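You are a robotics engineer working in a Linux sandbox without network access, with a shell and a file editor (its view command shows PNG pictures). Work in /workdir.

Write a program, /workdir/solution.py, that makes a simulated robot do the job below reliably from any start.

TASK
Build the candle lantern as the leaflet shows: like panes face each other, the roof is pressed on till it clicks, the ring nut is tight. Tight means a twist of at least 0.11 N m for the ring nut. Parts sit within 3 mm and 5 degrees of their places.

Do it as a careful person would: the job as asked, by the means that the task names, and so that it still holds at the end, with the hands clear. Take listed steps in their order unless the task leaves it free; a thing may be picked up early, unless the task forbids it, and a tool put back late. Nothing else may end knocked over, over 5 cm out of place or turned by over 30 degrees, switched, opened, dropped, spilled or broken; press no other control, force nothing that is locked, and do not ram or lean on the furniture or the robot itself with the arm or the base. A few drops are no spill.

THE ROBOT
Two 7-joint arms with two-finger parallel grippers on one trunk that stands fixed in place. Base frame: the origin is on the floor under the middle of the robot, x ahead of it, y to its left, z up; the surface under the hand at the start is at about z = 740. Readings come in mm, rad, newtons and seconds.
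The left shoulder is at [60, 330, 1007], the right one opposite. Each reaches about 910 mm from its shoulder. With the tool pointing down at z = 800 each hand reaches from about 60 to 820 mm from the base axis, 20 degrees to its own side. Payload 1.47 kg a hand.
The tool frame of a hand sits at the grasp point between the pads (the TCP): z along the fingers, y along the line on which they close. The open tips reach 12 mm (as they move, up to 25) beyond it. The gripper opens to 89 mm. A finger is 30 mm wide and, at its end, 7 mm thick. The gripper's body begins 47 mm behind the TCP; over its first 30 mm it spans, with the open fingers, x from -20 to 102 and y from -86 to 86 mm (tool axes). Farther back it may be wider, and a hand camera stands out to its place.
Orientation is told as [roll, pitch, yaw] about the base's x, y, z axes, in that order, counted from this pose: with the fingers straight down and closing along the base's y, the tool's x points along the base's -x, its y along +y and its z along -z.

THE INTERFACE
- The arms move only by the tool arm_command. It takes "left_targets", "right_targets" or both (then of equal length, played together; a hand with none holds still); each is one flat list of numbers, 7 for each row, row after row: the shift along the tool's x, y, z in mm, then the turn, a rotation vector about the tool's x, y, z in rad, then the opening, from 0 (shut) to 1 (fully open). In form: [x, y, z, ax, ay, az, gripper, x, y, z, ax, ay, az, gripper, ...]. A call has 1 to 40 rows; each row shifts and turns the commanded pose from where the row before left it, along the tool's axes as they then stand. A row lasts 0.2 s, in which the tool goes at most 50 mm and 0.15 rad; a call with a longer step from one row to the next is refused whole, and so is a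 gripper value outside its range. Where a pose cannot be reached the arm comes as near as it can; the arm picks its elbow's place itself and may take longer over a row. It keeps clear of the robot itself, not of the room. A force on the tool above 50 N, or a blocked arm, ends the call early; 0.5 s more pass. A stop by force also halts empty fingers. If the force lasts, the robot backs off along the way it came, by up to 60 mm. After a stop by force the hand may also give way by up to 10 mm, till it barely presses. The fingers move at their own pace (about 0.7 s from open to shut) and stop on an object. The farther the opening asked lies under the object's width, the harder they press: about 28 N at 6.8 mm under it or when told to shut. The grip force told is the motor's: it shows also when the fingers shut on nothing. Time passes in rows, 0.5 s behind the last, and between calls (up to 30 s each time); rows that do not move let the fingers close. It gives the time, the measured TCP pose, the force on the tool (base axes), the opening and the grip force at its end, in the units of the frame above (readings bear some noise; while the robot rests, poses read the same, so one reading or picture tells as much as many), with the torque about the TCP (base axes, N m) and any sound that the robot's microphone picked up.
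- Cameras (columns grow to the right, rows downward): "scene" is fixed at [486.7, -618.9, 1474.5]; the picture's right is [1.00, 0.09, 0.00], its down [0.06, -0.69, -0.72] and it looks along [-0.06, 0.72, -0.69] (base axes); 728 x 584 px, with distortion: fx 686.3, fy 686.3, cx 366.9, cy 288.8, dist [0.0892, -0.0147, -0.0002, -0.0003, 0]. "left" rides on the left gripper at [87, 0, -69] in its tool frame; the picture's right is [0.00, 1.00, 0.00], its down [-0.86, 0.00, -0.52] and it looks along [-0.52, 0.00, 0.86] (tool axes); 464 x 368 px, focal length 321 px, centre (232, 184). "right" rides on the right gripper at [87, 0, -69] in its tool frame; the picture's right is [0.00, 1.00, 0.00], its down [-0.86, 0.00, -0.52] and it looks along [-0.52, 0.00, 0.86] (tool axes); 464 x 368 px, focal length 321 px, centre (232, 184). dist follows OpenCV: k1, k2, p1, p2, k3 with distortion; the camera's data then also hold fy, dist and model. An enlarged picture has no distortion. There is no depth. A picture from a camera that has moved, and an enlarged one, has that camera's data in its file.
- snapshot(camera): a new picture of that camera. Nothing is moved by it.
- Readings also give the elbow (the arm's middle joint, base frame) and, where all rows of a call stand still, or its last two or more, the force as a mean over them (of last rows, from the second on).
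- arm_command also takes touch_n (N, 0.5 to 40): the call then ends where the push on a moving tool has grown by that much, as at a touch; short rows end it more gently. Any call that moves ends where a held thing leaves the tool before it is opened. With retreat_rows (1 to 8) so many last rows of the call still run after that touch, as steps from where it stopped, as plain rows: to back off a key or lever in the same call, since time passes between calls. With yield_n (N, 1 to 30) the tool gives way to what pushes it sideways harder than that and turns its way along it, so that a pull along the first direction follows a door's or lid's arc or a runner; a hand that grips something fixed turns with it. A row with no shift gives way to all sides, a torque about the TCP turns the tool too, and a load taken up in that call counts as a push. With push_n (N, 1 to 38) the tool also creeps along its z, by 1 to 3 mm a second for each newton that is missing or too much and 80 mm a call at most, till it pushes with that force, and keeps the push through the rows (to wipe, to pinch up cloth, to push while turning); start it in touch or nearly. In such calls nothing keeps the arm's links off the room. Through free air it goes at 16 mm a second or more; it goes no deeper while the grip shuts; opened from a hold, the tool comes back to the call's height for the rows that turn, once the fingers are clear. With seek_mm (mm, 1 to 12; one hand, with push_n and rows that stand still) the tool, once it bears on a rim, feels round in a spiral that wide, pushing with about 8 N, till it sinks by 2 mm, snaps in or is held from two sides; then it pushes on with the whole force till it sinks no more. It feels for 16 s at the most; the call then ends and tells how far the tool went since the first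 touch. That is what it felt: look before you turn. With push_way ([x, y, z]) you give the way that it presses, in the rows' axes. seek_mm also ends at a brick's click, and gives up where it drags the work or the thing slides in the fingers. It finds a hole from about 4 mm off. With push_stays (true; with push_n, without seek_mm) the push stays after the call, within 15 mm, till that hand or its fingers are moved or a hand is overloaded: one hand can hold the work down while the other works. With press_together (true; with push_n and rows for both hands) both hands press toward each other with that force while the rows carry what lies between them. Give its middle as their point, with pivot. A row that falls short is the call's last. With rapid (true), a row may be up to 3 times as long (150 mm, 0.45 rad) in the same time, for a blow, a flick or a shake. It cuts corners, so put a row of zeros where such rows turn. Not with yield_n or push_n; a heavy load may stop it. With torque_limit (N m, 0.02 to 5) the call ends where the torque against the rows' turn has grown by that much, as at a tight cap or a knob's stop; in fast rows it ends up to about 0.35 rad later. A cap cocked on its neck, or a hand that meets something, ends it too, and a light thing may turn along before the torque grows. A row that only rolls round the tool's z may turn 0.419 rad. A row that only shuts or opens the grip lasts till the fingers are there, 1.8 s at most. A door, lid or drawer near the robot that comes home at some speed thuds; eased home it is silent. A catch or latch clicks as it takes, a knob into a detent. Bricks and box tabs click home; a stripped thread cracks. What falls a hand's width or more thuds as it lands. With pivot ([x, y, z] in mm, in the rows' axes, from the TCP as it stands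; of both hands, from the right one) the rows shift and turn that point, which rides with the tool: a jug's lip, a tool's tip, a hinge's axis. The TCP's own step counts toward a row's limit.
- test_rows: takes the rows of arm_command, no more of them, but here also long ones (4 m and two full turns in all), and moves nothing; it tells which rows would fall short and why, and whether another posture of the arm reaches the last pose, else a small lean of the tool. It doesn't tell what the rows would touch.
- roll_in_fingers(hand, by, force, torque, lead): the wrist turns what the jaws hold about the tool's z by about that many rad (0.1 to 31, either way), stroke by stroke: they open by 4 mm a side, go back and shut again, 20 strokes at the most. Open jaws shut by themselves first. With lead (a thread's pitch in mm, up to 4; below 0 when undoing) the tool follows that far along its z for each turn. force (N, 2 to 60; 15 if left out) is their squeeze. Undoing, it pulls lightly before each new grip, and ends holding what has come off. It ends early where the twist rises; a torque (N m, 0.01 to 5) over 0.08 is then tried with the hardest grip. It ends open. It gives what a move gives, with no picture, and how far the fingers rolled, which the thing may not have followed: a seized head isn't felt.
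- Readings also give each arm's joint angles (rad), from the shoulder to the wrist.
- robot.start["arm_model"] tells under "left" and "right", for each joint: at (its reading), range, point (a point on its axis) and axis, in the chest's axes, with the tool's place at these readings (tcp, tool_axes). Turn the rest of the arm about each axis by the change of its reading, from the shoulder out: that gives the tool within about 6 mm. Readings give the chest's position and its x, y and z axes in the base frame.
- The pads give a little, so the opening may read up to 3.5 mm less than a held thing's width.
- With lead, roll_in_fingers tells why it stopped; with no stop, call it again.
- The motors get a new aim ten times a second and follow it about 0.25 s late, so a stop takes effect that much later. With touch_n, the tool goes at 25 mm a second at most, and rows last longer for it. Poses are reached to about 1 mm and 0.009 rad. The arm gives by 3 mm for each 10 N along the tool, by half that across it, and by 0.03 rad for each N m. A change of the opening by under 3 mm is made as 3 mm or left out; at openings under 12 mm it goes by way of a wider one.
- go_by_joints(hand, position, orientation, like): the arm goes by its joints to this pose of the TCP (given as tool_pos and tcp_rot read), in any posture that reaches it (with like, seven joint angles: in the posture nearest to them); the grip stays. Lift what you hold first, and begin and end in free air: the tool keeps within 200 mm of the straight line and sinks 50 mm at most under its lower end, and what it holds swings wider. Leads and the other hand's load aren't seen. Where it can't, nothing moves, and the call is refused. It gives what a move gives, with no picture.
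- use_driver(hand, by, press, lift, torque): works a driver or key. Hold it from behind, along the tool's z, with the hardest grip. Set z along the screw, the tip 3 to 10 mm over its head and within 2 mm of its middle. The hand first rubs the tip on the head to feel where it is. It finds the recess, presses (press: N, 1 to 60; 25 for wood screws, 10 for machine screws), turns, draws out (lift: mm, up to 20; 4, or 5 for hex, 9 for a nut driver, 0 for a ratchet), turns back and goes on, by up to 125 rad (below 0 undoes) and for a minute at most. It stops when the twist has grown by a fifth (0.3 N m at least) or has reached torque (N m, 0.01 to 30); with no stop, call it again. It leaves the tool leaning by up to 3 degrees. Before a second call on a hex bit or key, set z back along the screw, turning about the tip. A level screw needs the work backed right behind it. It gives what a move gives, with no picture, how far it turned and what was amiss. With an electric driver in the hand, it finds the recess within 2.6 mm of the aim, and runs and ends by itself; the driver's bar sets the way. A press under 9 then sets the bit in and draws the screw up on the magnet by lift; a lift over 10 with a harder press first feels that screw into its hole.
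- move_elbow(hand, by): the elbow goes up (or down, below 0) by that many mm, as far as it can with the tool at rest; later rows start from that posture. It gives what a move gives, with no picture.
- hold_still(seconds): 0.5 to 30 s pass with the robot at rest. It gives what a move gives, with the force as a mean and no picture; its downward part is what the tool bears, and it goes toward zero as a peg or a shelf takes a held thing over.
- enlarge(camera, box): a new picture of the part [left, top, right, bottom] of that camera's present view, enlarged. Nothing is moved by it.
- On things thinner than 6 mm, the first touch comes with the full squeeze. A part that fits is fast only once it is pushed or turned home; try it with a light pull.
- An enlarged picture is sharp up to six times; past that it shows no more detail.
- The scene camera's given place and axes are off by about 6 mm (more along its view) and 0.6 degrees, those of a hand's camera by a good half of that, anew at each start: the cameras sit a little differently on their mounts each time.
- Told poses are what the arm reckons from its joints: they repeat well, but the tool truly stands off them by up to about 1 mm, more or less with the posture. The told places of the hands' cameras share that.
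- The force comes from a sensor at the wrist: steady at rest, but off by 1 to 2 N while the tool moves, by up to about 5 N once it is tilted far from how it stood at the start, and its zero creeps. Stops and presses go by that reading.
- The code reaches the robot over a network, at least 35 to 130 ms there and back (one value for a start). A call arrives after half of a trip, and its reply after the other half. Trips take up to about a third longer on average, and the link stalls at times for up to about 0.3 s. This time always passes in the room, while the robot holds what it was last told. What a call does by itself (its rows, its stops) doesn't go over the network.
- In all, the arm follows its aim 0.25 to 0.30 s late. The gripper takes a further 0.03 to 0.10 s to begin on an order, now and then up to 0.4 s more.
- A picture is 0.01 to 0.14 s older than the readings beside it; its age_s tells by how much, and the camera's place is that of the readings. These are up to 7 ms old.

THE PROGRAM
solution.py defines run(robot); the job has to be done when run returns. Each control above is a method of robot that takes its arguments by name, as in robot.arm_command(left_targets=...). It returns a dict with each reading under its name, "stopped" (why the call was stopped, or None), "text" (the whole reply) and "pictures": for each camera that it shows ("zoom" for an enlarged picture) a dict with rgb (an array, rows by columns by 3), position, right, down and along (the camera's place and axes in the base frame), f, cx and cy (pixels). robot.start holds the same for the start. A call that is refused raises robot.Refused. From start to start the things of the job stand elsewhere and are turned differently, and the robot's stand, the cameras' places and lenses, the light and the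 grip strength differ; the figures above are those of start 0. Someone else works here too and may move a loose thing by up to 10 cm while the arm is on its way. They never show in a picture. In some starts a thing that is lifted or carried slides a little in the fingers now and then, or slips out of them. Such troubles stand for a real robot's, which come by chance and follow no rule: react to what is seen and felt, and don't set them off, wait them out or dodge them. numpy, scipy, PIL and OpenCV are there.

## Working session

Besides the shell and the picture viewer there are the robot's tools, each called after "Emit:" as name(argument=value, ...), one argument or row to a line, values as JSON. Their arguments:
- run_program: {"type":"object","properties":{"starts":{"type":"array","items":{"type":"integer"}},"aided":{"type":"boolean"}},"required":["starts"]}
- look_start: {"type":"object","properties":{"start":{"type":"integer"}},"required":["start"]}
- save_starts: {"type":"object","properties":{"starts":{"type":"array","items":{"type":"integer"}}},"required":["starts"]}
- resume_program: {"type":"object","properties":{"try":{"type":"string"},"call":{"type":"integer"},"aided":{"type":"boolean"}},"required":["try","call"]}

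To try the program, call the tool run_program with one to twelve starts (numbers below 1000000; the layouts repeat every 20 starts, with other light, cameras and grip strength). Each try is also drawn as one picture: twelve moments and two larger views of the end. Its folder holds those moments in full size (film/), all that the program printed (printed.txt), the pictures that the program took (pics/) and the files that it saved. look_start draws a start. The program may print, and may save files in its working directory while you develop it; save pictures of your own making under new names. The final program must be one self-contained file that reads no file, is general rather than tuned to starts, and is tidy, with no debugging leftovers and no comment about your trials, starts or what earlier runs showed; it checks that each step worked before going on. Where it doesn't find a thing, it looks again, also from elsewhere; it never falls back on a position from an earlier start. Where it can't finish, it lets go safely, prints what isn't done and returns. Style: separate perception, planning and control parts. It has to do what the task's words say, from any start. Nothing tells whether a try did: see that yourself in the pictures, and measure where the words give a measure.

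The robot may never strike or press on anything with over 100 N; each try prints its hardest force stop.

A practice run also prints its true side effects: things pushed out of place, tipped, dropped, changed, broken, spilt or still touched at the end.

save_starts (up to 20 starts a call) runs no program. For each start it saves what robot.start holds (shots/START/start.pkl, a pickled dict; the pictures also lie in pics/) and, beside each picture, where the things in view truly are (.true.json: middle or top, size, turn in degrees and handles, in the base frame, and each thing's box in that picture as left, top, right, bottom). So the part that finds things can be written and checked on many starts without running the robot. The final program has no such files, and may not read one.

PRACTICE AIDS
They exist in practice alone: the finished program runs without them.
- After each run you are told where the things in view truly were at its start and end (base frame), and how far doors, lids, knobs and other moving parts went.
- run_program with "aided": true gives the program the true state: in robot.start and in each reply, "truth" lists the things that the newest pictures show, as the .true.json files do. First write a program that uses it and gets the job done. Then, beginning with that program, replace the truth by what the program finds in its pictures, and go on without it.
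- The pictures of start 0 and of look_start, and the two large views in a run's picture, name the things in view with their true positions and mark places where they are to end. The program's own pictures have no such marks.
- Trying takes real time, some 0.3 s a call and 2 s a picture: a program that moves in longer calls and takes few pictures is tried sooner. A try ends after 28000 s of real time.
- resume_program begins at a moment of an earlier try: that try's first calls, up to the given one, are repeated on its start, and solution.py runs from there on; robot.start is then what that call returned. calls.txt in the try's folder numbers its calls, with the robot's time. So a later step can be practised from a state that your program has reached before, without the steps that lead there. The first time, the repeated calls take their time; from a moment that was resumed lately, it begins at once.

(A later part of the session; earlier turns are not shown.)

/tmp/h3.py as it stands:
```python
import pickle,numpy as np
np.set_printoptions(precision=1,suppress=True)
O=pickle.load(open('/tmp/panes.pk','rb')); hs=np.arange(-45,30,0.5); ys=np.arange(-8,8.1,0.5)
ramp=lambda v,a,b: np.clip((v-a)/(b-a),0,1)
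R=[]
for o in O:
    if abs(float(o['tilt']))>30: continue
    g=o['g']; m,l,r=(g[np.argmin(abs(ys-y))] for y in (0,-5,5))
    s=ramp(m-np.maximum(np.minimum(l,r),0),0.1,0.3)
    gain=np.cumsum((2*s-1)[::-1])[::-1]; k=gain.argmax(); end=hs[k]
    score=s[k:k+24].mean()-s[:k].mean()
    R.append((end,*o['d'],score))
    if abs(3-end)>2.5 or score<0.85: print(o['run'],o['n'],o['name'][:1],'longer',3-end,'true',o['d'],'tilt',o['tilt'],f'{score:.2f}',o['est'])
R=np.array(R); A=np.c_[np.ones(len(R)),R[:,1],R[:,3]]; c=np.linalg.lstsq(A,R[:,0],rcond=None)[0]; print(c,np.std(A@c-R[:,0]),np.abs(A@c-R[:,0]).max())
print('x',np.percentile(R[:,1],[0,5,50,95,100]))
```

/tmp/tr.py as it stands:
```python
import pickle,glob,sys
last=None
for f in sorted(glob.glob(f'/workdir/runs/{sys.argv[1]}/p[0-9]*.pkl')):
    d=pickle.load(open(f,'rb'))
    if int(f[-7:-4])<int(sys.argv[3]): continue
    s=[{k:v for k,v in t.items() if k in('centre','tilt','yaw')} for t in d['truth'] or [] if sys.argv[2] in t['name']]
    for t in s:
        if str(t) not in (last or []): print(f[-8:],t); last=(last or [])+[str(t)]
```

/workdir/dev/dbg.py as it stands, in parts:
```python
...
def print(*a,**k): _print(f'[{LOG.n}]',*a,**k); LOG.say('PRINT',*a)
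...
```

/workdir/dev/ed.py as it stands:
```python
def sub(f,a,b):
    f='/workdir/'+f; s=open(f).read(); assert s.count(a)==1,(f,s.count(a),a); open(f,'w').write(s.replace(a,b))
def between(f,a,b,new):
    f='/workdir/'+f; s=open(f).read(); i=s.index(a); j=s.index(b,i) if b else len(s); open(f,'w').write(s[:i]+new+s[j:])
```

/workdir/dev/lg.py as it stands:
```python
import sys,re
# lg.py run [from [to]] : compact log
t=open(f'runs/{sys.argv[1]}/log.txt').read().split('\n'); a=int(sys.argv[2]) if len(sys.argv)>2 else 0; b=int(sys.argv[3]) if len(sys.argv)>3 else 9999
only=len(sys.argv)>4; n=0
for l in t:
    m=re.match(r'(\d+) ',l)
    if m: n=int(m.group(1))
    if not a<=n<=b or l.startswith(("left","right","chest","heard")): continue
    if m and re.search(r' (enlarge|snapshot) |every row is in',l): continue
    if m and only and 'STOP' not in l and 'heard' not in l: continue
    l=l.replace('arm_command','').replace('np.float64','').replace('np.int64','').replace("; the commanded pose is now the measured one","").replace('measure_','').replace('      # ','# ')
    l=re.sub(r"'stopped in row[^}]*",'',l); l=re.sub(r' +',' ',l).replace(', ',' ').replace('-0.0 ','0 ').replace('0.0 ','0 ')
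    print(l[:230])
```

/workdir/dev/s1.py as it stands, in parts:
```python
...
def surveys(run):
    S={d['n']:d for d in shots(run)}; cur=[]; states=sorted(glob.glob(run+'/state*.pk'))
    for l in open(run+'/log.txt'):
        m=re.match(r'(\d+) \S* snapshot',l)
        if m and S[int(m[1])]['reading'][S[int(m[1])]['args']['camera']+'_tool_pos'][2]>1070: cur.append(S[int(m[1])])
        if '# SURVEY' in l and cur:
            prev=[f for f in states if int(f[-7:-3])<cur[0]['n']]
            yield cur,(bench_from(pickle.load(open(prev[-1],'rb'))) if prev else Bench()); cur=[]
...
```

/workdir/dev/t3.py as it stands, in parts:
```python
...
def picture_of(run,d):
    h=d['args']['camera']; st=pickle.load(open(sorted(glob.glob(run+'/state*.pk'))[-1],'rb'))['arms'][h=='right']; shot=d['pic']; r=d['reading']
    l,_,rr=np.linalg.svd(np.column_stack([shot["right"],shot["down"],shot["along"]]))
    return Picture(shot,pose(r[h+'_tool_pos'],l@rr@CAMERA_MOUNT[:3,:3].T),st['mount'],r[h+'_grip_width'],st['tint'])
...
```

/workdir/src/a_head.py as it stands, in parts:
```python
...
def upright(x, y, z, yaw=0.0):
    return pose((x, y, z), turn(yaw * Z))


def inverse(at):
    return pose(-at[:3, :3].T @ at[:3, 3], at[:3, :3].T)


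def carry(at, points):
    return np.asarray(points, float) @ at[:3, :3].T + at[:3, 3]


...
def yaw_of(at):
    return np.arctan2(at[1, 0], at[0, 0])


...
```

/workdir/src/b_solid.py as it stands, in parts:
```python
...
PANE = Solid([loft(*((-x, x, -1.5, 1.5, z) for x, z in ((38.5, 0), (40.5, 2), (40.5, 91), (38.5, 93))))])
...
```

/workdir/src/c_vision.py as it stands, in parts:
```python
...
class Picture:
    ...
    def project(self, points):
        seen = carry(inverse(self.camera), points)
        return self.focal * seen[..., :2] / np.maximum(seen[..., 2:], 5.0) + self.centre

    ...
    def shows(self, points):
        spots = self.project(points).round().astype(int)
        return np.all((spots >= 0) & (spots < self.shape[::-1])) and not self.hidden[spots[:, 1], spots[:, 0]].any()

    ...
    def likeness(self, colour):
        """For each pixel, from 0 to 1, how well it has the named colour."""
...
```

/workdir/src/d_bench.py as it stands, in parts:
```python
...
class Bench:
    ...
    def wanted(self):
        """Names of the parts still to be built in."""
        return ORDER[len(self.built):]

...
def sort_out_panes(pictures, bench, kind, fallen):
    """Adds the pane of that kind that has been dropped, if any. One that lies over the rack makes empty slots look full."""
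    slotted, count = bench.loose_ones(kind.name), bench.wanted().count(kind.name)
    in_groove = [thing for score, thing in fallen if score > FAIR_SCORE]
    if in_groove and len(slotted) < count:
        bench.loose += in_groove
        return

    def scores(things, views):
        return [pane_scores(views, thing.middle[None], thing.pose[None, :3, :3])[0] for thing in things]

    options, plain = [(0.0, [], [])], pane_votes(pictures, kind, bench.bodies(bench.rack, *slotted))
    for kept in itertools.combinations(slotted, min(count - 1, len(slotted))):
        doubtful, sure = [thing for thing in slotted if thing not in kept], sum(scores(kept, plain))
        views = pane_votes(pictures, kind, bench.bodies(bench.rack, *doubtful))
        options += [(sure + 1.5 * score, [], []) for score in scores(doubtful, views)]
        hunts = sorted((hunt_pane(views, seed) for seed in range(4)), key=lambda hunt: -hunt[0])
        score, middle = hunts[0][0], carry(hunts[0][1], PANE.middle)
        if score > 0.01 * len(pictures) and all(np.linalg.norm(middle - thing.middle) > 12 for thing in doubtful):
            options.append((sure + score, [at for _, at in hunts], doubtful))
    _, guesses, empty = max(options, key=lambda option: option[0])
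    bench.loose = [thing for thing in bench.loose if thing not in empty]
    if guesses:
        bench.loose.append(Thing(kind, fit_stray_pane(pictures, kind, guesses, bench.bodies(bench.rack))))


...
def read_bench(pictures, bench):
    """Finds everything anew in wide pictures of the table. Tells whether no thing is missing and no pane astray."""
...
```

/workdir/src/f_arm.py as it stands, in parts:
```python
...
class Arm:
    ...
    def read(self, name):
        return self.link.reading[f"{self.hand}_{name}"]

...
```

```bash
cd /workdir && cat src/c_vision.py
```

```text
# ======================================================================================
# Perception: pictures, colours, and fitting a shape's outline to a picture
# ======================================================================================

CAMERA_TILT = 0.54323
CAMERA_MOUNT = pose((86.6, 0, -69.5), np.column_stack([Y, turn(-CAMERA_TILT * Y) @ -X, turn(-CAMERA_TILT * Y) @ Z]))
PICTURE_SIZE = np.array([464, 368])

Fit = namedtuple("Fit", "pose quality count")


def ramp(value, zero, one):
    return np.clip((value - zero) / (one - zero), 0, 1)


def log_colours(rgb):
    """Redness, yellowness and brightness, as log ratios that shading leaves alone."""
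    log = np.log(rgb + 12.0)
    return log[..., 0] - log[..., 1], log[..., 1] - log[..., 2], log.mean(-1)


def commonest_tint(rgb):
    """Redness and yellowness of the surface that fills most of a picture."""
    tints = np.column_stack([channel.ravel() for channel in log_colours(cv2.blur(rgb, (5, 5))[::3, ::3])[:2]])
    counts, reds, yellows = np.histogram2d(*tints.T, bins=np.arange(-0.2, 0.6, 0.01))
    counts[:, yellows[:-1] < 0.09] = 0
    red, yellow = np.unravel_index(cv2.GaussianBlur(counts, (0, 0), 1.0).argmax(), counts.shape)
    near = np.linalg.norm(tints - (reds[red], yellows[yellow]), axis=1) < 0.04
    return np.median(tints[near], axis=0)


def disc(radius):
    return cv2.getStructuringElement(cv2.MORPH_ELLIPSE, (2 * int(radius) + 1,) * 2)


def hulls(pixels, solid):
    """For each convex piece, the indices of the corners that form its outline."""
    return [start + cv2.convexHull(pixels[start:end].astype(np.float32), returnPoints=False)[:, 0]
            for start, end in solid.spans]


def paint(pixels, solid, shape):
    mask = np.zeros(shape, np.uint8)
    for hull in hulls(pixels, solid):
        cv2.fillConvexPoly(mask, np.round(np.clip(pixels[hull], -2e4, 2e4) * 16).astype(np.int32), 1, cv2.LINE_8, 4)
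    return mask


class Picture:
    """A picture with its camera's pose; `hidden` marks what the hand's own fingers cover."""

    def __init__(self, shot, tool, mount, width, tint):
        self.rgb = cv2.GaussianBlur(shot["rgb"].astype(np.float32), (0, 0), 0.8)
        self.shape = self.rgb.shape[:2]
        self.focal = shot["f"]
        self.centre = np.array([shot["cx"], shot["cy"]]) - 0.5
        self.tool, self.camera, self.width, self.tint = tool, tool @ mount, width, tint

    def project(self, points):
        seen = carry(inverse(self.camera), points)
        return self.focal * seen[..., :2] / np.maximum(seen[..., 2:], 5.0) + self.centre

    def on_level(self, pixels, z):
        pixels = np.atleast_2d(pixels)
        rays = np.column_stack([(pixels - self.centre) / self.focal, np.ones(len(pixels))]) @ self.camera[:3, :3].T
        return self.camera[:3, 3] + rays * (z - self.camera[2, 3]) / np.minimum(rays[:, 2:], -0.05)

    def scale(self, point):
        """Pixels per mm at a point."""
        return self.focal / max(carry(inverse(self.camera), point)[2], 20.0)

    def shows(self, points):
        spots = self.project(points).round().astype(int)
        return np.all((spots >= 0) & (spots < self.shape[::-1])) and not self.hidden[spots[:, 1], spots[:, 0]].any()

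    def sample(self, image, points):
        """An image's values where the points of a row, or of several rows, appear."""
        spots = self.project(points).astype(np.float32)
        values = cv2.remap(image, *np.atleast_2d(spots[..., 0], spots[..., 1]), cv2.INTER_LINEAR, borderMode=cv2.BORDER_REPLICATE)
        return values.reshape(spots.shape[:-1] + image.shape[2:])

    def silhouette(self, solid, at):
        return paint(self.project(carry(at, solid.points)), solid, self.shape)

    @cached_property
    def hidden(self):
        fingers = Solid(finger_tips(self.width).pieces + finger_roots(self.width).pieces)
        return cv2.dilate(self.silhouette(fingers, self.tool), disc(2 + self.focal / 250))

    @cached_property
    def colours(self):
        """Redness, yellowness and brightness, counted from the table's."""
        red, yellow, bright = log_colours(self.rgb)
        red, yellow = red - self.tint[0], yellow - self.tint[1]
        table = (np.hypot(red, yellow) < 0.05).astype(np.float32)
        usual = np.median(bright[table > 0]) if table.mean() > 0.02 else np.percentile(bright, 85)
        size = (int(self.focal / 4),) * 2
        local = (cv2.blur(table * bright, size) + 0.02 * usual) / (cv2.blur(table, size) + 0.02)
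        return red, yellow, bright - local

    def likeness(self, colour):
        """For each pixel, from 0 to 1, how well it has the named colour."""
        red, yellow, bright = self.colours
        hue, strength = np.degrees(np.arctan2(yellow, red)), np.hypot(red, yellow)

        def tinted(low, high, least):
            return ramp(hue, low - 4, low + 4) * ramp(hue, high + 4, high - 4) * ramp(strength, 0.7 * least, 1.3 * least)

        if colour == "dark":
            return np.maximum(ramp(yellow, -0.06, -0.12) * ramp(bright, -0.05, -0.25),
                              ramp(bright, -0.7, -1.0) * ramp(yellow, 0.12, 0.04))
        if colour == "pale":
            return ramp(bright - 4 * yellow, 0.15, 0.35) * ramp(bright, -0.45, -0.25) * ramp(strength, 0.3, 0.22)
        if colour == "table":
            return ramp(strength, 0.075, 0.045) * ramp(bright, -0.7, -0.5)
        return tinted(*{"brass": (61, 100, 0.27), "copper": (10, 50, 0.28), "orange": (30, 72, 0.42),
                        "green": (100, 170, 0.25), "rack": (5, 170, 0.09)}[colour])

    def contrast(self, colour):
        """A picture that is higher on things of that colour than on what lies round them."""
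        if colour == "dark":
            return -self.rgb.mean(2) / 100
        red, yellow, bright = self.colours
        return {"pale": 0.5 * bright - 3 * np.abs(yellow + 0.12), "brass": yellow, "copper": red, "green": yellow - red,
                "orange": red + yellow, "rack": np.hypot(red, yellow) - 0.3 * bright}[colour].astype(np.float32)


def cover(picture, bodies):
    """What the fingers and the given (solid, pose) pairs take up in a picture."""
    mask = np.zeros(picture.shape, np.uint8)
    for solid, at in bodies:
        mask |= picture.silhouette(solid, at)
    return picture.hidden | cv2.dilate(mask, disc(1 + picture.focal / 200))


def outline(picture, solid, at, hidden):
    """Evenly spaced points of the solid's visible outline: their place on the solid, pixel and normal."""
    pixels = picture.project(carry(at, solid.points))
    points, normals = [], []
    for start in hulls(pixels, solid):
        end = np.roll(start, -1)
        sides = pixels[end] - pixels[start]
        lengths = np.linalg.norm(sides, axis=1) + 1e-9
        passed = np.r_[0, np.cumsum(lengths)]
        marks = np.arange(2.0, min(passed[-1], 8000), 4.0)
        side = np.searchsorted(passed, marks) - 1
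        share = ((marks - passed[side]) / lengths[side])[:, None]
        points.append(solid.points[start[side]] * (1 - share) + solid.points[end[side]] * share)
        normals.append(sides[side][:, ::-1] * (1, -1) / lengths[side, None])
    points, normals = np.vstack(points), np.vstack(normals)
    spots = picture.project(carry(at, points))
    size = np.array(picture.shape[::-1])
    covered = paint(pixels, solid, picture.shape)
    keep = np.all((spots > 4) & (spots < size - 5), axis=1)
    for mask, reach in ((hidden, 0), (hidden, 3), (covered, 1.5), (covered, 4)):
        column, row = np.clip(np.round(spots + reach * normals).astype(int), 0, size - 1).T
        keep &= mask[row, column] == 0
    return points[keep], spots[keep], normals[keep]


def nearest_edges(image, spots, normals, reach):
    """Along each normal, the offset and strength of the best edge. A grey image has to fall outward."""
    steps = np.arange(-reach - 1, reach + 1.01, 0.5)
    grid = (spots[:, None] + steps[:, None] * normals[:, None]).astype(np.float32)
    profiles = cv2.remap(image, grid[..., 0], grid[..., 1], cv2.INTER_CUBIC, borderMode=cv2.BORDER_REPLICATE)
    falls = profiles[:, :-2] - profiles[:, 2:]
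    if falls.ndim == 3:
        falls = np.linalg.norm(falls, axis=2) / 170
    steps = steps[1:-1]
    best = (falls * np.exp(-0.5 * (steps / reach) ** 2))[:, 1:-1].argmax(1) + 1
    before, peak, after = (falls[np.arange(len(best)), best + k] for k in (-1, 0, 1))
    offsets = steps[best] + 0.5 * np.clip(0.5 * (before - after) / np.minimum(before - 2 * peak + after, -1e-9), -1, 1)
    return offsets, peak


def fit_outlines(sightings, at, colour, spread, reach, about=None, tolerance=0.35):
    """Moves a pose till the outline lies on the pictures' edges.

    sightings: (picture, solid, hidden mask) triples. spread: how far the pose may be off along and about
    the axes of `about`. reach: how far (mm) to search for edges. The quality is the share of the outline
    that ends within `tolerance` (mm) of an edge.
    """
    about = pose(at[:3, 3]) if about is None else about
    relative, spread = inverse(about) @ at, np.maximum(spread, 1e-6)
    contrasts = [picture.contrast(colour) for picture, _, _ in sightings]
    change, quality, count = np.zeros(6), 0.0, 0
    reaches = [reach, reach, reach / 2, reach / 4, reach / 8, 0, 0, 0]
    for reach in reaches:
        at = about @ pose(change[:3], turn(change[3:])) @ relative
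        slopes, offsets, widths, good = [], [], [], []
        for (picture, solid, hidden), contrast in zip(sightings, contrasts):
            points, spots, normals = outline(picture, solid, at, hidden)
            if len(points) == 0:
                continue
            scale = picture.scale(carry(at, points.mean(0)))
            search = max(reach * scale, 2.5)
            offset, strength = nearest_edges(contrast if reach or colour == "dark" else picture.rgb, spots, normals, search)
            points = carry(at, points)
            seen = carry(inverse(picture.camera), points)
            pull = np.column_stack([normals, -np.sum(normals * seen[:, :2], 1) / seen[:, 2]]) * picture.focal / seen[:, 2:]
            pull = pull @ picture.camera[:3, :3].T @ about[:3, :3]
            arms = carry(inverse(about), points) - change[:3]
            sharp = strength > 0.012
            slopes.append(np.hstack([pull, np.cross(arms, pull)])[sharp])
            offsets.append(offset[sharp])
            widths.append(np.full(sharp.sum(), search / 4))
            good.append(sharp & (np.abs(offset) < np.clip(tolerance * scale, 0.8, 1.8)))
        if sum(map(len, offsets)) < 8:
            return Fit(at, 0.0, 0)
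        slopes, offsets, widths, good = map(np.concatenate, (slopes, offsets, widths, good))
        step = np.zeros(6)
        for _ in range(6):
            weights = 1 / (1 + ((offsets - slopes @ step) / widths) ** 2) / (2 * widths) ** 2
            step = np.linalg.solve(slopes.T @ (slopes * weights[:, None]) + np.diag(spread ** -2.0),
                                   slopes.T @ (weights * offsets) - change / spread ** 2)
        change, quality, count = change + step, good.mean(), len(good)
    return Fit(about @ pose(change[:3], turn(change[3:])) @ relative, quality, count)


def calibrate(shots):
    """Finds where a hand's camera really sits from (picture data, opening) pairs that show its fingers."""
    mount, widths, quality = CAMERA_MOUNT, [width for _, width in shots], 0.0

    def sighting(shot, width):
        picture = Picture(shot, np.eye(4), mount, width, None)
        return picture, finger_tips(width), picture.silhouette(finger_roots(width), np.eye(4))

    for reach in (7.0, 2.5, 0.6, 0.6):
        sightings = [sighting(shot, width) for (shot, _), width in zip(shots, widths)]
        spread = (3, 3, 3, 0.006, 0.006, 0.006)
        fit = fit_outlines(sightings, np.eye(4), "dark", spread, reach, about=mount, tolerance=0.1)
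        mount, quality = inverse(fit.pose) @ mount, fit.quality
        if reach < 3:
            for told in {width for _, width in shots}:
                same = [k for k, (_, width) in enumerate(shots) if width == told]
                correction = opening_error([sighting(shots[k][0], widths[k]) for k in same])
                for k in same:
                    widths[k] = min(widths[k] + correction, told + 0.8)
    return Fit(mount, quality, fit.count)


def opening_error(sightings):
    """By how much the fingers stand wider than their pictures were drawn."""
    slopes, offsets = [], []
    for picture, tips, hidden in sightings:
        points, spots, normals = outline(picture, tips, np.eye(4), hidden)
        if len(points):
            advance = (finger_advance(picture.width + 0.1) - finger_advance(picture.width)) / 0.1
            wider = points + np.outer(np.sign(points[:, 1]) / 2, Y) + advance * Z
            slopes.append(np.sum((picture.project(wider) - spots) * normals, 1))
            offsets.append(nearest_edges(picture.contrast("dark"), spots, normals, 3.0)[0])
    slopes, offsets = np.concatenate(slopes), np.concatenate(offsets)
    telling = np.abs(slopes) > 1.0
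    return float(np.median(offsets[telling] / slopes[telling])) if telling.any() else 0.0


# ======================================================================================
# Perception: finding things on the table
# ======================================================================================

def blobs(mask, least):
    """Masks of the connected patches of at least that many pixels, largest first."""
    _, labels, stats, _ = cv2.connectedComponentsWithStats(mask.astype(np.uint8))
    areas = stats[:, cv2.CC_STAT_AREA]
    return [labels == k for k in np.argsort(-areas) if k and areas[k] >= least]


def pixels_of(mask):
    return np.argwhere(mask)[:, ::-1]


def filled(mask):
    result = np.zeros(mask.shape, np.uint8)
    if mask.any():
        cv2.fillConvexPoly(result, cv2.convexHull(pixels_of(mask).astype(np.int32)), 1)
    return result


def table_patches(picture):
    table = cv2.morphologyEx((picture.likeness("table") > 0.5).astype(np.uint8), cv2.MORPH_OPEN, disc(3))
    return blobs(table & (1 - picture.hidden), 2500)


def paper_patches(picture):
    """Light grey patches too large to be the candle that lie beyond the table's near edge."""
    table = np.any(table_patches(picture) or [np.zeros(picture.shape, bool)], axis=0)
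    if not table.any():
        return []
    red, yellow, bright = log_colours(picture.rgb)
    paper = (yellow - picture.tint[1] < -0.065) & (bright > np.median(bright[table]) - 0.2)
    paper = cv2.morphologyEx(paper.astype(np.uint8) & (1 - picture.hidden), cv2.MORPH_OPEN, disc(1))
    near_edge = picture.on_level(pixels_of(table)[::7], TABLE)[:, 0].min()
    spots = [(patch, picture.on_level(pixels_of(patch), TABLE + 54))
             for patch in blobs(cv2.morphologyEx(paper, cv2.MORPH_CLOSE, disc(2)), 400)]
    return [patch for patch, spot in spots if np.ptp(spot, axis=0).max() > 95 and spot[:, 0].min() > near_edge + 60]


def search_area(picture):
    """The part of a picture that shows the table top, without the leaflet's drawings."""
    area = filled(np.any(table_patches(picture) or [np.zeros(picture.shape, bool)], axis=0))
    for patch in paper_patches(picture):
        area &= 1 - filled(patch)
    return area


def agreement(picture, likeness, solid, at):
    """How well colour fills the silhouette and stops at its rim, and which share of it is in view."""
    inside = picture.silhouette(solid, at)
    if inside.sum() < 20:
        return 0.0, 0.0
    pixels = picture.project(carry(at, solid.points))
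    whole = cv2.contourArea(cv2.convexHull(pixels.astype(np.float32)))
    rim = cv2.dilate(inside, disc(max(2, 5 * picture.scale(at[:3, 3])))) & (1 - inside) & (1 - picture.hidden)
    seen = inside & (1 - picture.hidden)
    if seen.sum() < 20 or rim.sum() < 10:
        return 0.0, 0.0
    share = seen.sum() / inside.sum() * min(1.0, filled(inside).sum() / whole)
    return likeness[seen > 0].mean() - likeness[rim > 0].mean(), share


def slide_into_place(picture, likeness, solid, at, reach):
    """Slides a silhouette over the picture by up to `reach` mm; gives the best score and its pose."""
    middle = carry(at, solid.middle)
    scale = picture.scale(middle)
    rim, reach = int(max(2, 5 * scale)), int(reach * scale) + 1
    pixels = picture.project(carry(at, solid.points))
    corner = np.floor(pixels.min(0)).astype(int) - rim - 1
    size = np.ceil(pixels.max(0)).astype(int) - corner + rim + 2
    if size.max() > 900:
        return -1.0, at
    inside = paint(pixels - corner, solid, tuple(size[::-1])).astype(np.float32)
    around = cv2.dilate(inside, disc(rim)) - inside
    vote = ((2 * likeness - 1) * (1 - picture.hidden)).astype(np.float32)
    window = cv2.warpAffine(vote, np.c_[np.eye(2), reach - corner], tuple(map(int, size + 2 * reach)))
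    scores = cv2.matchTemplate(window, inside / inside.sum() - around / around.sum(), cv2.TM_CCORR) / 2
    _, best, _, spot = cv2.minMaxLoc(scores)
    target = picture.on_level(picture.project([middle]) + np.array(spot) - reach, middle[2])[0]
    return best, shifted(at, target - middle)


def support(views, solid, at):
    """How well a pose explains all (picture, likeness) pairs; less where few of them show it."""
    scores, shares = np.transpose([agreement(*view, solid, at) for view in views])
    return np.average(scores, weights=shares ** 3) * min(1.0, 0.6 + shares.sum() / 2) if shares.max() > 0.45 else 0.0


def poses_on_patch(picture, likeness, patch, kind, rest):
    """The few poses in which a thing, resting on the table in that way, best covers a patch of its colour."""
    solid, symmetry = kind.solid, kind.symmetry if rest is ON_FOOT else 2 * np.pi
    middle = carry(rest, solid.middle)
    spots = picture.on_level(pixels_of(patch), TABLE + middle[2])
    x, y, _ = picture.on_level(pixels_of(patch).mean(0), TABLE + middle[2])[0]
    reach = 0.3 * np.ptp(solid.points, axis=0).max() + 0.3 * np.ptp(spots, axis=0).max()

    def slid(starts, reach):
        found = [slide_into_place(picture, likeness, solid, at, reach) for at in starts]
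        return [at for _, at in sorted(found, key=lambda entry: -entry[0])]

    yaws = np.arange(0, symmetry, np.radians(10)) if symmetry else [0.0]
    rough = slid([upright(x, y, TABLE, yaw) @ pose(-middle * (1, 1, 0)) @ rest for yaw in yaws], reach)
    return [slid([turned(at, carry(at, solid.middle), yaw) for yaw in ((-0.06, 0, 0.06) if symmetry else (0,))], 8)[0]
            for at in rough[:3]]


def search(pictures, kind, rests, areas):
    """The poses on the table, within the robot's reach, that best explain the pictures, as (score, pose), best first."""
    views = [(picture, picture.likeness(kind.colour)) for picture in pictures]
    least = 0.12 * np.prod(np.sort(np.ptp(kind.solid.points, axis=0))[1:])
    poses = []
    for (picture, likeness), area in zip(views, areas):
        scale = picture.scale(picture.on_level(picture.centre, TABLE)[0])
        for patch in blobs((likeness > 0.5) & (area > 0) & (picture.hidden == 0), least * scale ** 2)[:6]:
            poses += [at for rest in rests for at in poses_on_patch(picture, likeness, patch, kind, rest)]
    return sorted(((support(views, kind.solid, at), at) for at in poses if np.linalg.norm(at[:2, 3]) < 850),
                  key=lambda entry: -entry[0])


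def find_leaflet(pictures):
    """The leaning board as (solid, pose), from its lower edge; what is not seen of its width is added on both sides."""
    rims = [np.zeros((0, 2))]
    for picture in pictures:
        table = picture.likeness("table") > 0.5
        for patch in paper_patches(picture):
            rim = (cv2.dilate(filled(patch), disc(2)) > filled(patch)) & table
            rims.append(picture.on_level(pixels_of(rim), TABLE)[:, :2])
    rim = np.vstack(rims)
    if len(rim) < 60:
        return None

    def edge(yaw):
        along, across = (rim @ turn(yaw * Z)[:2, :2]).T
        offset = np.percentile(across, 10)
        return yaw, offset, along[np.abs(across - offset) < 5]

    yaw, offset, along = max(map(edge, np.radians(np.arange(-130, -50))), key=lambda found: len(found[2]))
    half = max(215.0, 425.0 - np.ptp(along) / 2)
    board = Solid([loft((-half, half, 0, 193, 0), (-half, half, 131, 137, 266))])
    return board, upright(0, 0, TABLE, yaw) @ pose(((along.min() + along.max()) / 2, offset, 0))


def top_edge_support(pictures, colour, at):
    """How clearly, from 0 to 1, a pane's top edge shows in all pictures. In the frame its faces show little colour."""
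    lines = [carry(at, [(x, y, 93) for x in range(-30, 31, 3)]) for y in range(-8, 9)]
    scores = []
    for picture in pictures:
        if picture.shows(lines[8]):
            contrast = picture.contrast(colour)
            across = [np.median(picture.sample(contrast, line)) for line in lines]
            scores.append(ramp(max(across[5:12]) - max(min(across), 0), 0.1, 0.4))
    return min(scores, default=0.0)


def panes_in_rack(pictures, rack):
    """(colour, pose) for each slot of the rack that seems to hold a pane."""
    slots = [rack @ pose((0, y, RACK_FLOOR)) for y in RACK_SLOTS]
    votes, weights = np.zeros((len(slots), 2)), np.zeros(len(slots))
    upper = Solid([block(-36, 36, -1.5, 1.5, 25, 90)])
    for picture in pictures:
        likenesses = [picture.likeness(colour) for colour in ("orange", "green")]
        covers = [picture.silhouette(PANE, slot) for slot in slots] + [picture.hidden]
        for k, slot in enumerate(slots):
            own = (picture.silhouette(upper, slot) > 0) & ~np.any(covers[:k] + covers[k + 1:], axis=0)
            votes[k] += [likeness[own].sum() for likeness in likenesses]
            weights[k] += own.sum()
    return [(("orange", "green")[vote.argmax()], slot) for vote, weight, slot in zip(votes, weights, slots)
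            if vote.max() > 0.3 * weight > 0]


def pane_scores(views, middles, axes):
    """For many poses of a pane at once: the votes that its face collects in all (picture, votes) pairs."""
    face = np.array([(x, 0, z) for x in np.linspace(-36, 36, 8) for z in np.linspace(-42, 42, 9)])
    points, scores = middles[:, None] + face @ axes.transpose(0, 2, 1), 0.0
    for picture, votes in views:
        sights = middles - picture.camera[:3, 3]
        slants = np.abs(np.sum(sights * axes[:, :, 1], 1)) / np.linalg.norm(sights, axis=1)
        scores += slants * picture.sample(votes, points).mean(1)
    return scores


def hunt_pane(views, seed):
    """(score, pose) of a pane that may rest in any way. Draws poses at random, ever closer round the best so far."""
    spots = np.vstack([picture.on_level(pixels_of(votes > 0.3), TABLE + height)
                       for picture, votes in views for height in (2, 25, 50, 70)])
    if len(spots) == 0:
        return 0.0, np.eye(4)
    chance = np.random.default_rng(seed)
    middles, turns = chance.choice(spots, 4000), Rotation.random(4000, chance)
    for spread in np.geomspace(20, 1, 24):
        parents = chance.choice(np.argsort(-pane_scores(views, middles, turns.as_matrix()))[:int(20 + 8 * spread)], 800)
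        middles = middles[parents] + chance.normal(0, spread / 2, (800, 3))
        turns = turns[parents] * Rotation.from_rotvec(chance.normal(0, spread / 60, (800, 3)))
        middles[:, 2] = np.maximum(middles[:, 2], TABLE + np.abs(turns.as_matrix()[:, 2]) @ np.ptp(PANE.points, axis=0) / 2)
    scores = pane_scores(views, middles, turns.as_matrix())
    best = scores.argmax()
    return scores[best], pose(middles[best], turns[best].as_matrix()) @ pose(-PANE.middle)
```

```bash
cd /workdir && python3 /tmp/tr.py 049_start1012 green 130 | head -14 | cut -c1-200; python3 dev/lg.py 049_start1012 215 240 x | cut -c1-180; cat dev/h6.py | head -40
```

```text
p133.pkl {'centre': [574.0, 284.0, 792.0], 'yaw': 0.0, 'tilt': 0}
p133.pkl {'centre': [574.0, 232.0, 792.0], 'yaw': 0.0, 'tilt': 0}
p145.pkl {'centre': [573.0, 284.0, 792.0], 'yaw': 0.0, 'tilt': 0}
p228.pkl {'centre': [400.0, 140.0, 787.0], 'yaw': 0.0, 'tilt': 0}
p264.pkl {'centre': [629.0, 195.0, 919.0], 'yaw': -4.0, 'tilt': 0}
p265.pkl {'centre': [629.0, 195.0, 920.0], 'yaw': -4.0, 'tilt': 0}
p277.pkl {'centre': [630.0, 195.0, 798.0], 'yaw': -4.0, 'tilt': 0}
p283.pkl {'centre': [622.0, 103.0, 916.0], 'yaw': 175.0, 'tilt': 0}
p296.pkl {'centre': [622.0, 104.0, 798.0], 'yaw': 175.0, 'tilt': 0}
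p296.pkl {'centre': [630.0, 195.0, 798.0], 'yaw': -5.0, 'tilt': 0}
p355.pkl {'centre': [621.0, 103.0, 798.0], 'yaw': 175.0, 'tilt': 0}
p527.pkl {'centre': [621.0, 104.0, 798.0], 'yaw': 173.0, 'tilt': 0}
p527.pkl {'centre': [633.0, 194.0, 798.0], 'yaw': -7.0, 'tilt': 0}
223 339.6 {'touch_n': 4.0} Lx19 [400.2 140.1 807.7] [-0.012 -0.003 1.572] F[0.7 -0.2 0.4] T[0.03 0.15 -0.02] w80.3/27.4 q[0.6 -0.1 0 -1.0] STOP stopped in row 4 (left hand): touch
# fit lantern_in_place dark q0.85 n238 d[ 0.28 -0. -0.33] r[ 0. 0. -0.5] at[626.18 148.29 740.16] yaw-4.4
# fit fit_stray_pane green q0.97 n137 d[ 0.1 -0.35 -2.32] r[ 1.36 -0.29 0.06] at[399.53 138.28 740.78] yaw-179.6
# fit fit_stray_pane green q0.62 n147 d[ 6.53 -0.22 3.02] r[ 1.4 -0.06 0.19] at[452.51 138.93 792.38] yaw-173.1
# fit fit_stray_pane green q0.98 n137 d[-1.11 -0.28 -2.59] r[1.19 1.42 0.75] at[399.56 138.28 740.79] yaw0.4
# fit fit_stray_pane green q0.61 n147 d[ 5.31 -0.14 2.75] r[1.24 1.64 0.89] at[359.53 138.03 792.86] yaw-171.6
# fit fit_stray_pane green q0.96 n137 d[-0.02 -0.42 -2.25] r[1.1 0.17 0.18] at[399.56 138.29 740.78] yaw-179.6
# fit fit_stray_pane green q0.62 n147 d[ 6.4 -0.29 3.09] r[1.15 0.41 0.3 ] at[452.51 138.93 792.39] yaw-173.5
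# fit fit_stray_pane green q0.96 n137 d[-1. -0.35 -2.08] r[ 1.19 -0.58 0.71] at[399.65 138.43 833.78] yaw-179.6
# fit fit_stray_pane green q0.61 n147 d[ 5.43 -0.22 3.27] r[ 1.25 -0.33 0.84] at[452.53 138.93 792.38] yaw5.5
# offline: read_bench on the dropped panes
exec(open('/workdir/dev/h3.py').read().rsplit("if __name__",1)[0])
import time
def bench_of(st):
    b=Bench(); b.frame=Thing(KINDS['frame'],st['frame']); b.built=[(KINDS[n],s) for n,s in st['built']]; b.table=st['table']
    b.leaflet=st['leaflet'] and (Solid(st['leaflet'][0]),st['leaflet'][1]); return b
_h=hunt_pane; HS=[]
def hunt_pane(v,seed):
    r=_h(v,seed); HS.append(round(float(r[0]),2)); return r
def judge(b,T):
    out=[]
    for th in b.loose:
        if th.kind.solid is not PANE: continue
        c=[t for t in T if th.kind.colour in t['name']]; t=min(c,key=lambda t:np.linalg.norm(t['centre']-th.middle)) if c else None
        d=np.linalg.norm(t['centre']-th.middle) if t else 99
        out.append(th.kind.colour[0]+{'slot':'','lantern':'!',None:'?'}[th.within]+(f'(off {d:.0f})' if d>5 else '')+(f' tilt {np.degrees(tilt_of(th.pose)):.0f}/{t["tilt"]:.0f}' if not th.within and t else ''))
    return out
if __name__=='__main__':
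  R={}
  for run,st,col,s,odd in drops():
    pics=[picture_of(run,d) for d in s[:10]]; b=bench_of(st); T=[t for d in s[:10] for t in d['truth']]; HS.clear(); t0=time.process_time()
    ok=read_bench(pics[:4],b); first=judge(b,T)
    if not ok: ok=read_bench(pics,b) and 'second'
    print(run[9:],col[0],'odd' if odd else 'in ',b.wanted().count(col+' pane'),ok,first,judge(b,T),HS,f'{time.process_time()-t0:.0f}s',flush=True)
    R[run,col]=(st,b.frame.pose,b.rack and b.rack.pose,[(t.kind.name,t.pose,t.within) for t in b.loose],odd)
  pickle.dump(R,open('/tmp/h6.pk','wb'))
```

```bash
cd /workdir && python3 dev/lg.py 049_start1012 216 224 | cut -c1-130 | grep -v "fit fit"; cat > /tmp/q2.py <<'EOF'
exec(open('/workdir/dev/s1.py').read().split("if __name__=='__main__':\n  for run")[0])
run='runs/049_start1012'
ds,B=[x for x in surveys(run)][1]
P=[picture_of(run,d) for d in ds]; print(len(P),[d['n'] for d in ds])
_p=panes_in_rack
def panes_in_rack(pictures,rack):
    r=_p(pictures,rack); print('rack',rack[:3,3].round(1),np.degrees(yaw_of(rack)).round(1),[(c,a[1,3].round()) for c,a in r]); return r
_s=pane_scores
def pane_scores(v,m,a):
    r=_s(v,m,a)
    if len(m)==1: print('  score',m.round(),r.round(3))
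    return r
_h=hunt_pane
def hunt_pane(v,seed):
    r=_h(v,seed); print('  hunt',round(r[0],3),carry(r[1],PANE.middle).round()); return r
print(read_bench(P[:4],B)); print(read_bench(P,B))
ims=[]
for p in P:
    if not p.shows(np.array([[574,232,820.]])): continue
    c=p.project(np.array([[574,250,792.]]))[0].astype(int); M=np.float32([[2.5,0,200-2.5*c[0]],[0,2.5,160-2.5*c[1]]])
    a=cv2.warpAffine((255*(p.rgb/255)**.6).astype(np.uint8),M,(400,320)); l=cv2.warpAffine((p.likeness('green')*255).astype(np.uint8),M,(400,320))
    for y in (232,284):
        q=p.project(carry(upright(574,y,746),PANE.points))@M[:,:2].T+M[:,2]; h=cv2.convexHull(q.astype(np.int32)); cv2.polylines(l,[h],True,128,1)
    ims.append(np.vstack([a[:,:,::-1],cv2.cvtColor(l,cv2.COLOR_GRAY2BGR)]))
cv2.imwrite('view/a.png',np.hstack(ims[:4]))
EOF
python3 /tmp/q2.py
```

```text
216 327.1 {'touch_n': 3.0} Lx13 [573.7 231.9 811.7] [-0.012 -0.002 1.564] F[0.5 0 -0.1] T[0.01 0.08 -0.03] w88.9/0 q[0 0.2 -0.1 -1
217 328.2 Lx2 [573.6 232.8 813.7] [-0.012 -0.002 1.564] F[0.5 -0.1 -0.1] T[0.01 0.08 -0.04] w88.9/0.1 q[0 0.2 -0.1 -1.3]
218 330 Lx2 [573.6 232.7 813.9] [-0.012 -0.002 1.564] F[0.4 -0.1 0.0] T[0.03 0.07 -0.03] w80.3/27.6 q[0 0.2 -0.1 -1.3]
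219 332.5 Lx5 [574.3 231.7 923.5] [-0.011 -0.002 1.564] F[0.8 0 -0.5] T[0 0.12 -0.02] w80.3/27.4 q[0 0.2 0 -1.4]
220 334.2 go_by_joints Lx0 [399.2 139.7 923.2] [-0.012 -0.004 1.573] F[0.8 -0.3 -0.8] T[0.04 0.11 -0.03] w80.3/27.6 q[0.6 -0.1 0 -
221 335.6 Lx4 [399.6 140.2 847.0] [-0.014 -0.004 1.573] F[0.5 -0.2 -0.7] T[0.02 0.06 -0.03] w80.3/28.1 q[0.6 -0.1 0 -1.0]
222 338.3 {'touch_n': 5.0} Lx10 [400.2 140.2 807.8] [-0.014 -0.004 1.573] F[0.8 -0.3 -0.6] T[0.05 0.12 -0.03] w80.3/27.5 q[0.6 -0.
223 339.6 {'touch_n': 4.0} Lx19 [400.2 140.1 807.7] [-0.012 -0.003 1.572] F[0.7 -0.2 0.4] T[0.03 0.15 -0.02] w80.3/27.4 q[0.6 -0.1
224 340.9 Lx2 [400.2 140.1 807.7] [-0.012 -0.003 1.572] F[0.6 -0.2 0.0] T[0.03 0.09 -0.02] w88.9/0.1 q[0.6 -0.1 0 -1.0]
10 [145, 148, 152, 155, 158, 160, 162, 165, 167, 169]
rack [573.7 310.4 740. ] 0.0 [('green', np.float64(232.0)), ('green', np.float64(284.0))]
  score [[574. 232. 792.]] [0.03]
  score [[574. 284. 792.]] [0.14]
  hunt 0.177 [597. 309. 777.]
  hunt 0.177 [597. 310. 777.]
  hunt 0.177 [597. 309. 777.]
  hunt 0.177 [597. 309. 777.]
  score [[574. 284. 792.]] [0.14]
  score [[574. 232. 792.]] [0.03]
  hunt 0.091 [564. 228. 822.]
  hunt 0.091 [564. 228. 822.]
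  hunt 0.09 [565. 228. 821.]
  hunt 0.092 [564. 228. 822.]
True
rack [573.7 310.4 740. ] 0.0 [('green', np.float64(232.0)), ('green', np.float64(284.0))]
  score [[574. 232. 792.]] [0.03]
  score [[574. 284. 792.]] [0.17]
  hunt 0.223 [571. 283. 809.]
  hunt 0.223 [571. 283. 809.]
  hunt 0.223 [571. 283. 809.]
  hunt 0.224 [571. 283. 809.]
  score [[574. 284. 792.]] [0.17]
  score [[574. 232. 792.]] [0.03]
  hunt 0.141 [572. 230. 815.]
  hunt 0.142 [571. 230. 816.]
  hunt 0.142 [571. 230. 816.]
  hunt 0.142 [571. 230. 816.]
False
```

View /workdir/view/a.png

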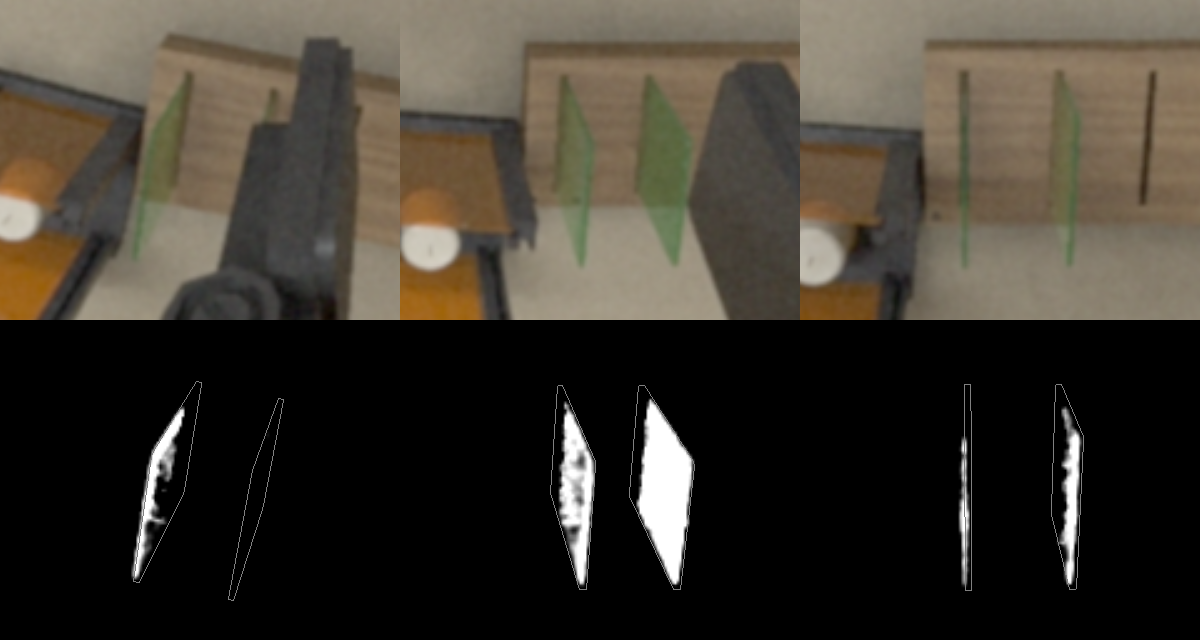

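```bash
cd /workdir && cat > /tmp/ed6.py <<'EOF'
exec(open('/workdir/dev/ed.py').read())
sub('src/d_bench.py','''        score, middle = hunts[0][0], carry(hunts[0][1], PANE.middle)
        if score > 0.01 * len(pictures) and all(np.linalg.norm(middle - thing.middle) > 12 for thing in doubtful):
''','''        score, corners = hunts[0][0], carry(hunts[0][1], PANE.points)
        out_of_plane = [np.abs(carry(inverse(thing.pose), corners)[:, 1]).max() for thing in doubtful]
        if score > 0.01 * len(pictures) and min(out_of_plane, default=np.inf) > 14:
''')
EOF
python3 /tmp/ed6.py && cat > dev/s2.py <<'EOF'
# offline: surveys of real runs with a pane due: are strays reported?
exec(open('/workdir/dev/s1.py').read().split("if __name__=='__main__':\n  for run")[0])
for run in sorted(r for a in sys.argv[1:] for r in glob.glob(f'runs/{a}*')):
    for ds,B in surveys(run):
        if 'pane' not in B.wanted()[0]: continue
        P=[picture_of(run,d) for d in ds]; out=[]
        for Q in ([P[:4],P] if len(P)>4 else [P]):
            ok=read_bench(Q,B); out.append((ok,' '.join(t.kind.colour[0]+{'slot':'','lantern':'!',None:'?'}[t.within] for t in B.loose if t.kind.solid is PANE)))
        print(run[5:],ds[0]['n'],B.wanted().count('orange pane'),B.wanted().count('green pane'),out,flush=True)
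EOF
(timeout 550 python3 dev/s2.py 049 045 041 038 034 > /tmp/s2.txt 2>&1 &) ; timeout 560 python3 dev/h6.py 2>&1 | cut -c1-150; cat /tmp/s2.txt
```

```text
start0 o odd 2 False ['g', 'g', 'o', 'o?(off 6) tilt 90/90'] ['g', 'g', 'o', 'o? tilt 90/90'] [0.38, 0.38, 0.38, 0.38, 1.43, 1.43, 1.43, 1.43] 8s
start0 g odd 2 False ['g', 'o', 'g? tilt 82/98'] ['g', 'o', 'g? tilt 81/98'] [0.72, 0.72, 0.72, 0.72, 1.7, 1.7, 1.7, 1.7] 8s
start1 o odd 1 False ['g', 'g', 'o? tilt 13/14'] ['g', 'o? tilt 13/14'] [0.22, 0.22, 0.22, 0.22, 0.75, 0.76, 0.75, 0.75] 9s
start1 g odd 2 False ['g', 'g? tilt 81/98'] ['o(off 24)', 'g? tilt 81/98'] [0.74, 0.75, 0.74, 0.74, 1.91, 1.91, 1.91, 1.91] 8s
start2 o odd 1 False ['g', 'g', 'o? tilt 90/90'] ['g', 'g', 'o? tilt 89/90'] [0.6, 0.6, 0.6, 0.6, 1.13, 1.13, 1.13, 1.13] 7s
start3 o odd 2 False ['g', 'g', 'o', 'o?(off 10) tilt 90/90'] ['g', 'g', 'o', 'o? tilt 90/90'] [0.29, 0.29, 0.29, 0.29, 1.18, 1.18, 1.18, 1.18] 7s
start3 g odd 1 False ['o', 'g? tilt 90/90'] ['o', 'g? tilt 90/90'] [1.29, 1.29, 1.29, 1.29, 2.04, 2.04, 2.04, 2.04] 8s
start4 o odd 1 second ['g', 'g', 'o?(off 30) tilt 90/0'] ['g', 'g', 'o(off 21)'] [0.2, 0.2, 0.2, 0.2, 0.44, 0.44, 0.44, 0.44] 8s
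start4 g odd 2 False ['g', 'o(off 22)', 'g? tilt 33/33'] ['g', 'o(off 22)', 'g? tilt 33/33'] [0.62, 0.61, 0.62, 0.62, 1.23, 1.23, 1.24, 1.24] 8s
start5 o odd 2 False ['g', 'g', 'o', 'o!(off 24)'] ['g', 'g', 'o', 'o? tilt 6/174'] [0.18, 0.18, 0.18, 0.19] 7s
start5 g odd 2 False ['g', 'g?(off 18) tilt 41/32'] ['g', 'g? tilt 32/32'] [0.77, 0.77, 0.77, 0.77, 0.52, 0.52, 0.52, 0.51, 1.39, 1.39, 1.39, 1.39, 0.
start6 o odd 1 False ['g', 'g', 'o? tilt 90/90'] ['g', 'g', 'o? tilt 90/90'] [1.35, 1.35, 1.35, 1.35, 2.88, 2.88, 2.88, 2.88] 9s
start6 g odd 1 False ['g? tilt 90/90'] ['g? tilt 90/90'] [1.8, 1.8, 1.8, 1.8, 3.33, 3.33, 3.33, 3.33] 9s
start7 o odd 1 True ['g', 'g', 'o(off 21)'] ['g', 'g', 'o(off 21)'] [0.3, 0.3, 0.3, 0.3] 2s
start7 g odd 2 False ['g', 'o(off 21)', 'g? tilt 40/37'] ['g', 'o(off 21)', 'g? tilt 39/37'] [0.5, 0.5, 0.5, 0.5, 1.14, 1.14, 1.14, 1.14] 8s
start8 o in  1 second ['g', 'g', 'o?(off 9) tilt 89/4'] ['g', 'g', 'o'] [0.05, 0.04, 0.05, 0.05, 0.1, 0.1, 0.11, 0.1] 8s
start8 g odd 1 False ['o', 'g? tilt 90/90'] ['o', 'g? tilt 90/90'] [1.07, 1.07, 1.07, 1.07, 2.51, 2.51, 2.51, 2.51] 8s
start10 o odd 1 False ['g', 'g', 'o? tilt 90/90'] ['g', 'g', 'o? tilt 90/90'] [1.3, 1.3, 1.3, 1.3, 3.14, 3.14, 3.14, 3.14] 9s
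start10 g odd 1 False ['o(off 27)', 'g? tilt 17/17'] ['o(off 27)', 'g? tilt 17/17'] [0.26, 0.26, 0.26, 0.26, 0.53, 0.53, 0.53, 0.53] 9s
start13 o in  1 True ['g', 'g', 'o'] ['g', 'g', 'o'] [0.0, 0.0, 0.01, 0.01] 2s
start13 g odd 2 False ['g', 'o', 'g? tilt 49/50'] ['g', 'o', 'g? tilt 50/50'] [0.62, 0.62, 0.62, 0.62, 0.95, 0.95, 0.95, 0.95, 1.23, 1.23, 1.23, 1.23,
start16 o odd 2 False ['g', 'g', 'o', 'o? tilt 75/110'] ['g', 'g', 'o', 'o? tilt 75/110'] [1.09, 1.09, 1.09, 1.09, 2.6, 2.6, 2.6, 2.6] 9s
start16 g in  1 False ['g', 'o'] ['g', 'o'] [0.16, 0.16, 0.16, 0.16, 0.27, 0.27, 0.27, 0.27] 9s
038_start1009 160 1 2 [(True, 'g g o')]
038_start1009 184 1 2 [(True, 'g g o')]
038_start1009 208 1 2 [(True, 'g g o')]
038_start1009 232 1 2 [(True, 'g g o')]
038_start1009 256 1 2 [(True, 'g g o')]
041_start1012 163 0 1 [(True, 'g')]
041_start1012 194 0 1 [(False, 'g?'), (False, 'g?')]
041_start1012 232 0 1 [(False, 'g?'), (False, 'g?')]
041_start1012 270 0 1 [(False, 'g?'), (False, 'g?')]
041_start1012 312 0 1 [(False, 'g?'), (False, 'g?')]
041_start1016 128 0 2 [(True, 'g g')]
041_start1018 149 0 1 [(True, 'g')]
041_start51 89 2 2 [(True, 'g g o o')]
041_start63 119 2 2 [(True, 'g g o o')]
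045_start1016 109 1 2 [(True, 'g g o')]
049_start1012 145 0 2 [(True, 'g g'), (True, 'g g')]
049_start1012 183 0 2 [(False, 'g g?'), (True, 'g g')]
049_start1012 228 0 2 [(False, 'g g?'), (False, 'g g?')]
049_start1030 129 0 2 [(True, 'g g')]
049_start1030 156 0 2 [(True, 'g g')]
```

```bash
cd /workdir && sed -i 's/min(out_of_plane, default=np.inf) > 14:/min(out_of_plane, default=np.inf) > 9:/' src/d_bench.py && (timeout 550 python3 dev/s2.py 049 045 041_start1016 041_start1018 041_start5 041_start6 038 > /tmp/s2.txt 2>&1 &) ; timeout 560 python3 dev/h6.py 2>&1 | cut -c1-110 | grep -E "^start(4|7|8|13|16) "; cat /tmp/s2.txt
```

```text
start4 o odd 1 False ['g', 'g', 'o?(off 30) tilt 90/0'] ['g', 'g', 'o? tilt 1/0'] [0.2, 0.2, 0.2, 0.2, 0.44, 0
start4 g odd 2 False ['g', 'o(off 22)', 'g? tilt 33/33'] ['g', 'o(off 22)', 'g? tilt 33/33'] [0.62, 0.61, 0.62
start7 o odd 1 False ['g', 'g', 'o? tilt 1/0'] ['g', 'g', 'o? tilt 1/0'] [0.3, 0.3, 0.3, 0.3, 0.39, 0.39, 0.39
start7 g odd 2 False ['g', 'o(off 21)', 'g? tilt 40/37'] ['g', 'o(off 21)', 'g? tilt 39/37'] [0.5, 0.5, 0.5, 0
start8 o in  1 False ['g', 'g', 'o?(off 9) tilt 89/4'] ['g', 'g', 'o?(off 13) tilt 6/4'] [0.05, 0.04, 0.05, 0.
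start8 g odd 1 False ['o', 'g? tilt 90/90'] ['o', 'g? tilt 90/90'] [1.07, 1.07, 1.07, 1.07, 2.51, 2.51, 2.51, 
start13 o in  1 True ['g', 'g', 'o'] ['g', 'g', 'o'] [0.0, 0.0, 0.01, 0.01] 2s
start13 g odd 2 False ['g', 'o', 'g? tilt 49/50'] ['g', 'o', 'g? tilt 50/50'] [0.62, 0.62, 0.62, 0.62, 0.95, 0
start16 o odd 2 False ['g', 'g', 'o', 'o? tilt 75/110'] ['g', 'g', 'o', 'o? tilt 75/110'] [1.09, 1.09, 1.09, 1
start16 g in  1 False ['g', 'o'] ['g', 'o'] [0.16, 0.16, 0.16, 0.16, 0.27, 0.27, 0.27, 0.27] 8s
038_start1009 160 1 2 [(False, 'g g o?')]
038_start1009 184 1 2 [(False, 'g g o?')]
038_start1009 208 1 2 [(True, 'g g o')]
038_start1009 232 1 2 [(True, 'g g o')]
038_start1009 256 1 2 [(True, 'g g o')]
041_start1016 128 0 2 [(True, 'g g')]
041_start1018 149 0 1 [(True, 'g')]
041_start51 89 2 2 [(True, 'g g o o')]
041_start63 119 2 2 [(False, 'g g o o?')]
045_start1016 109 1 2 [(True, 'g g o')]
049_start1012 145 0 2 [(True, 'g g'), (True, 'g g')]
049_start1012 183 0 2 [(False, 'g g?'), (True, 'g g')]
049_start1012 228 0 2 [(False, 'g g?'), (False, 'g g?')]
049_start1030 129 0 2 [(True, 'g g')]
049_start1030 156 0 2 [(True, 'g g')]
```

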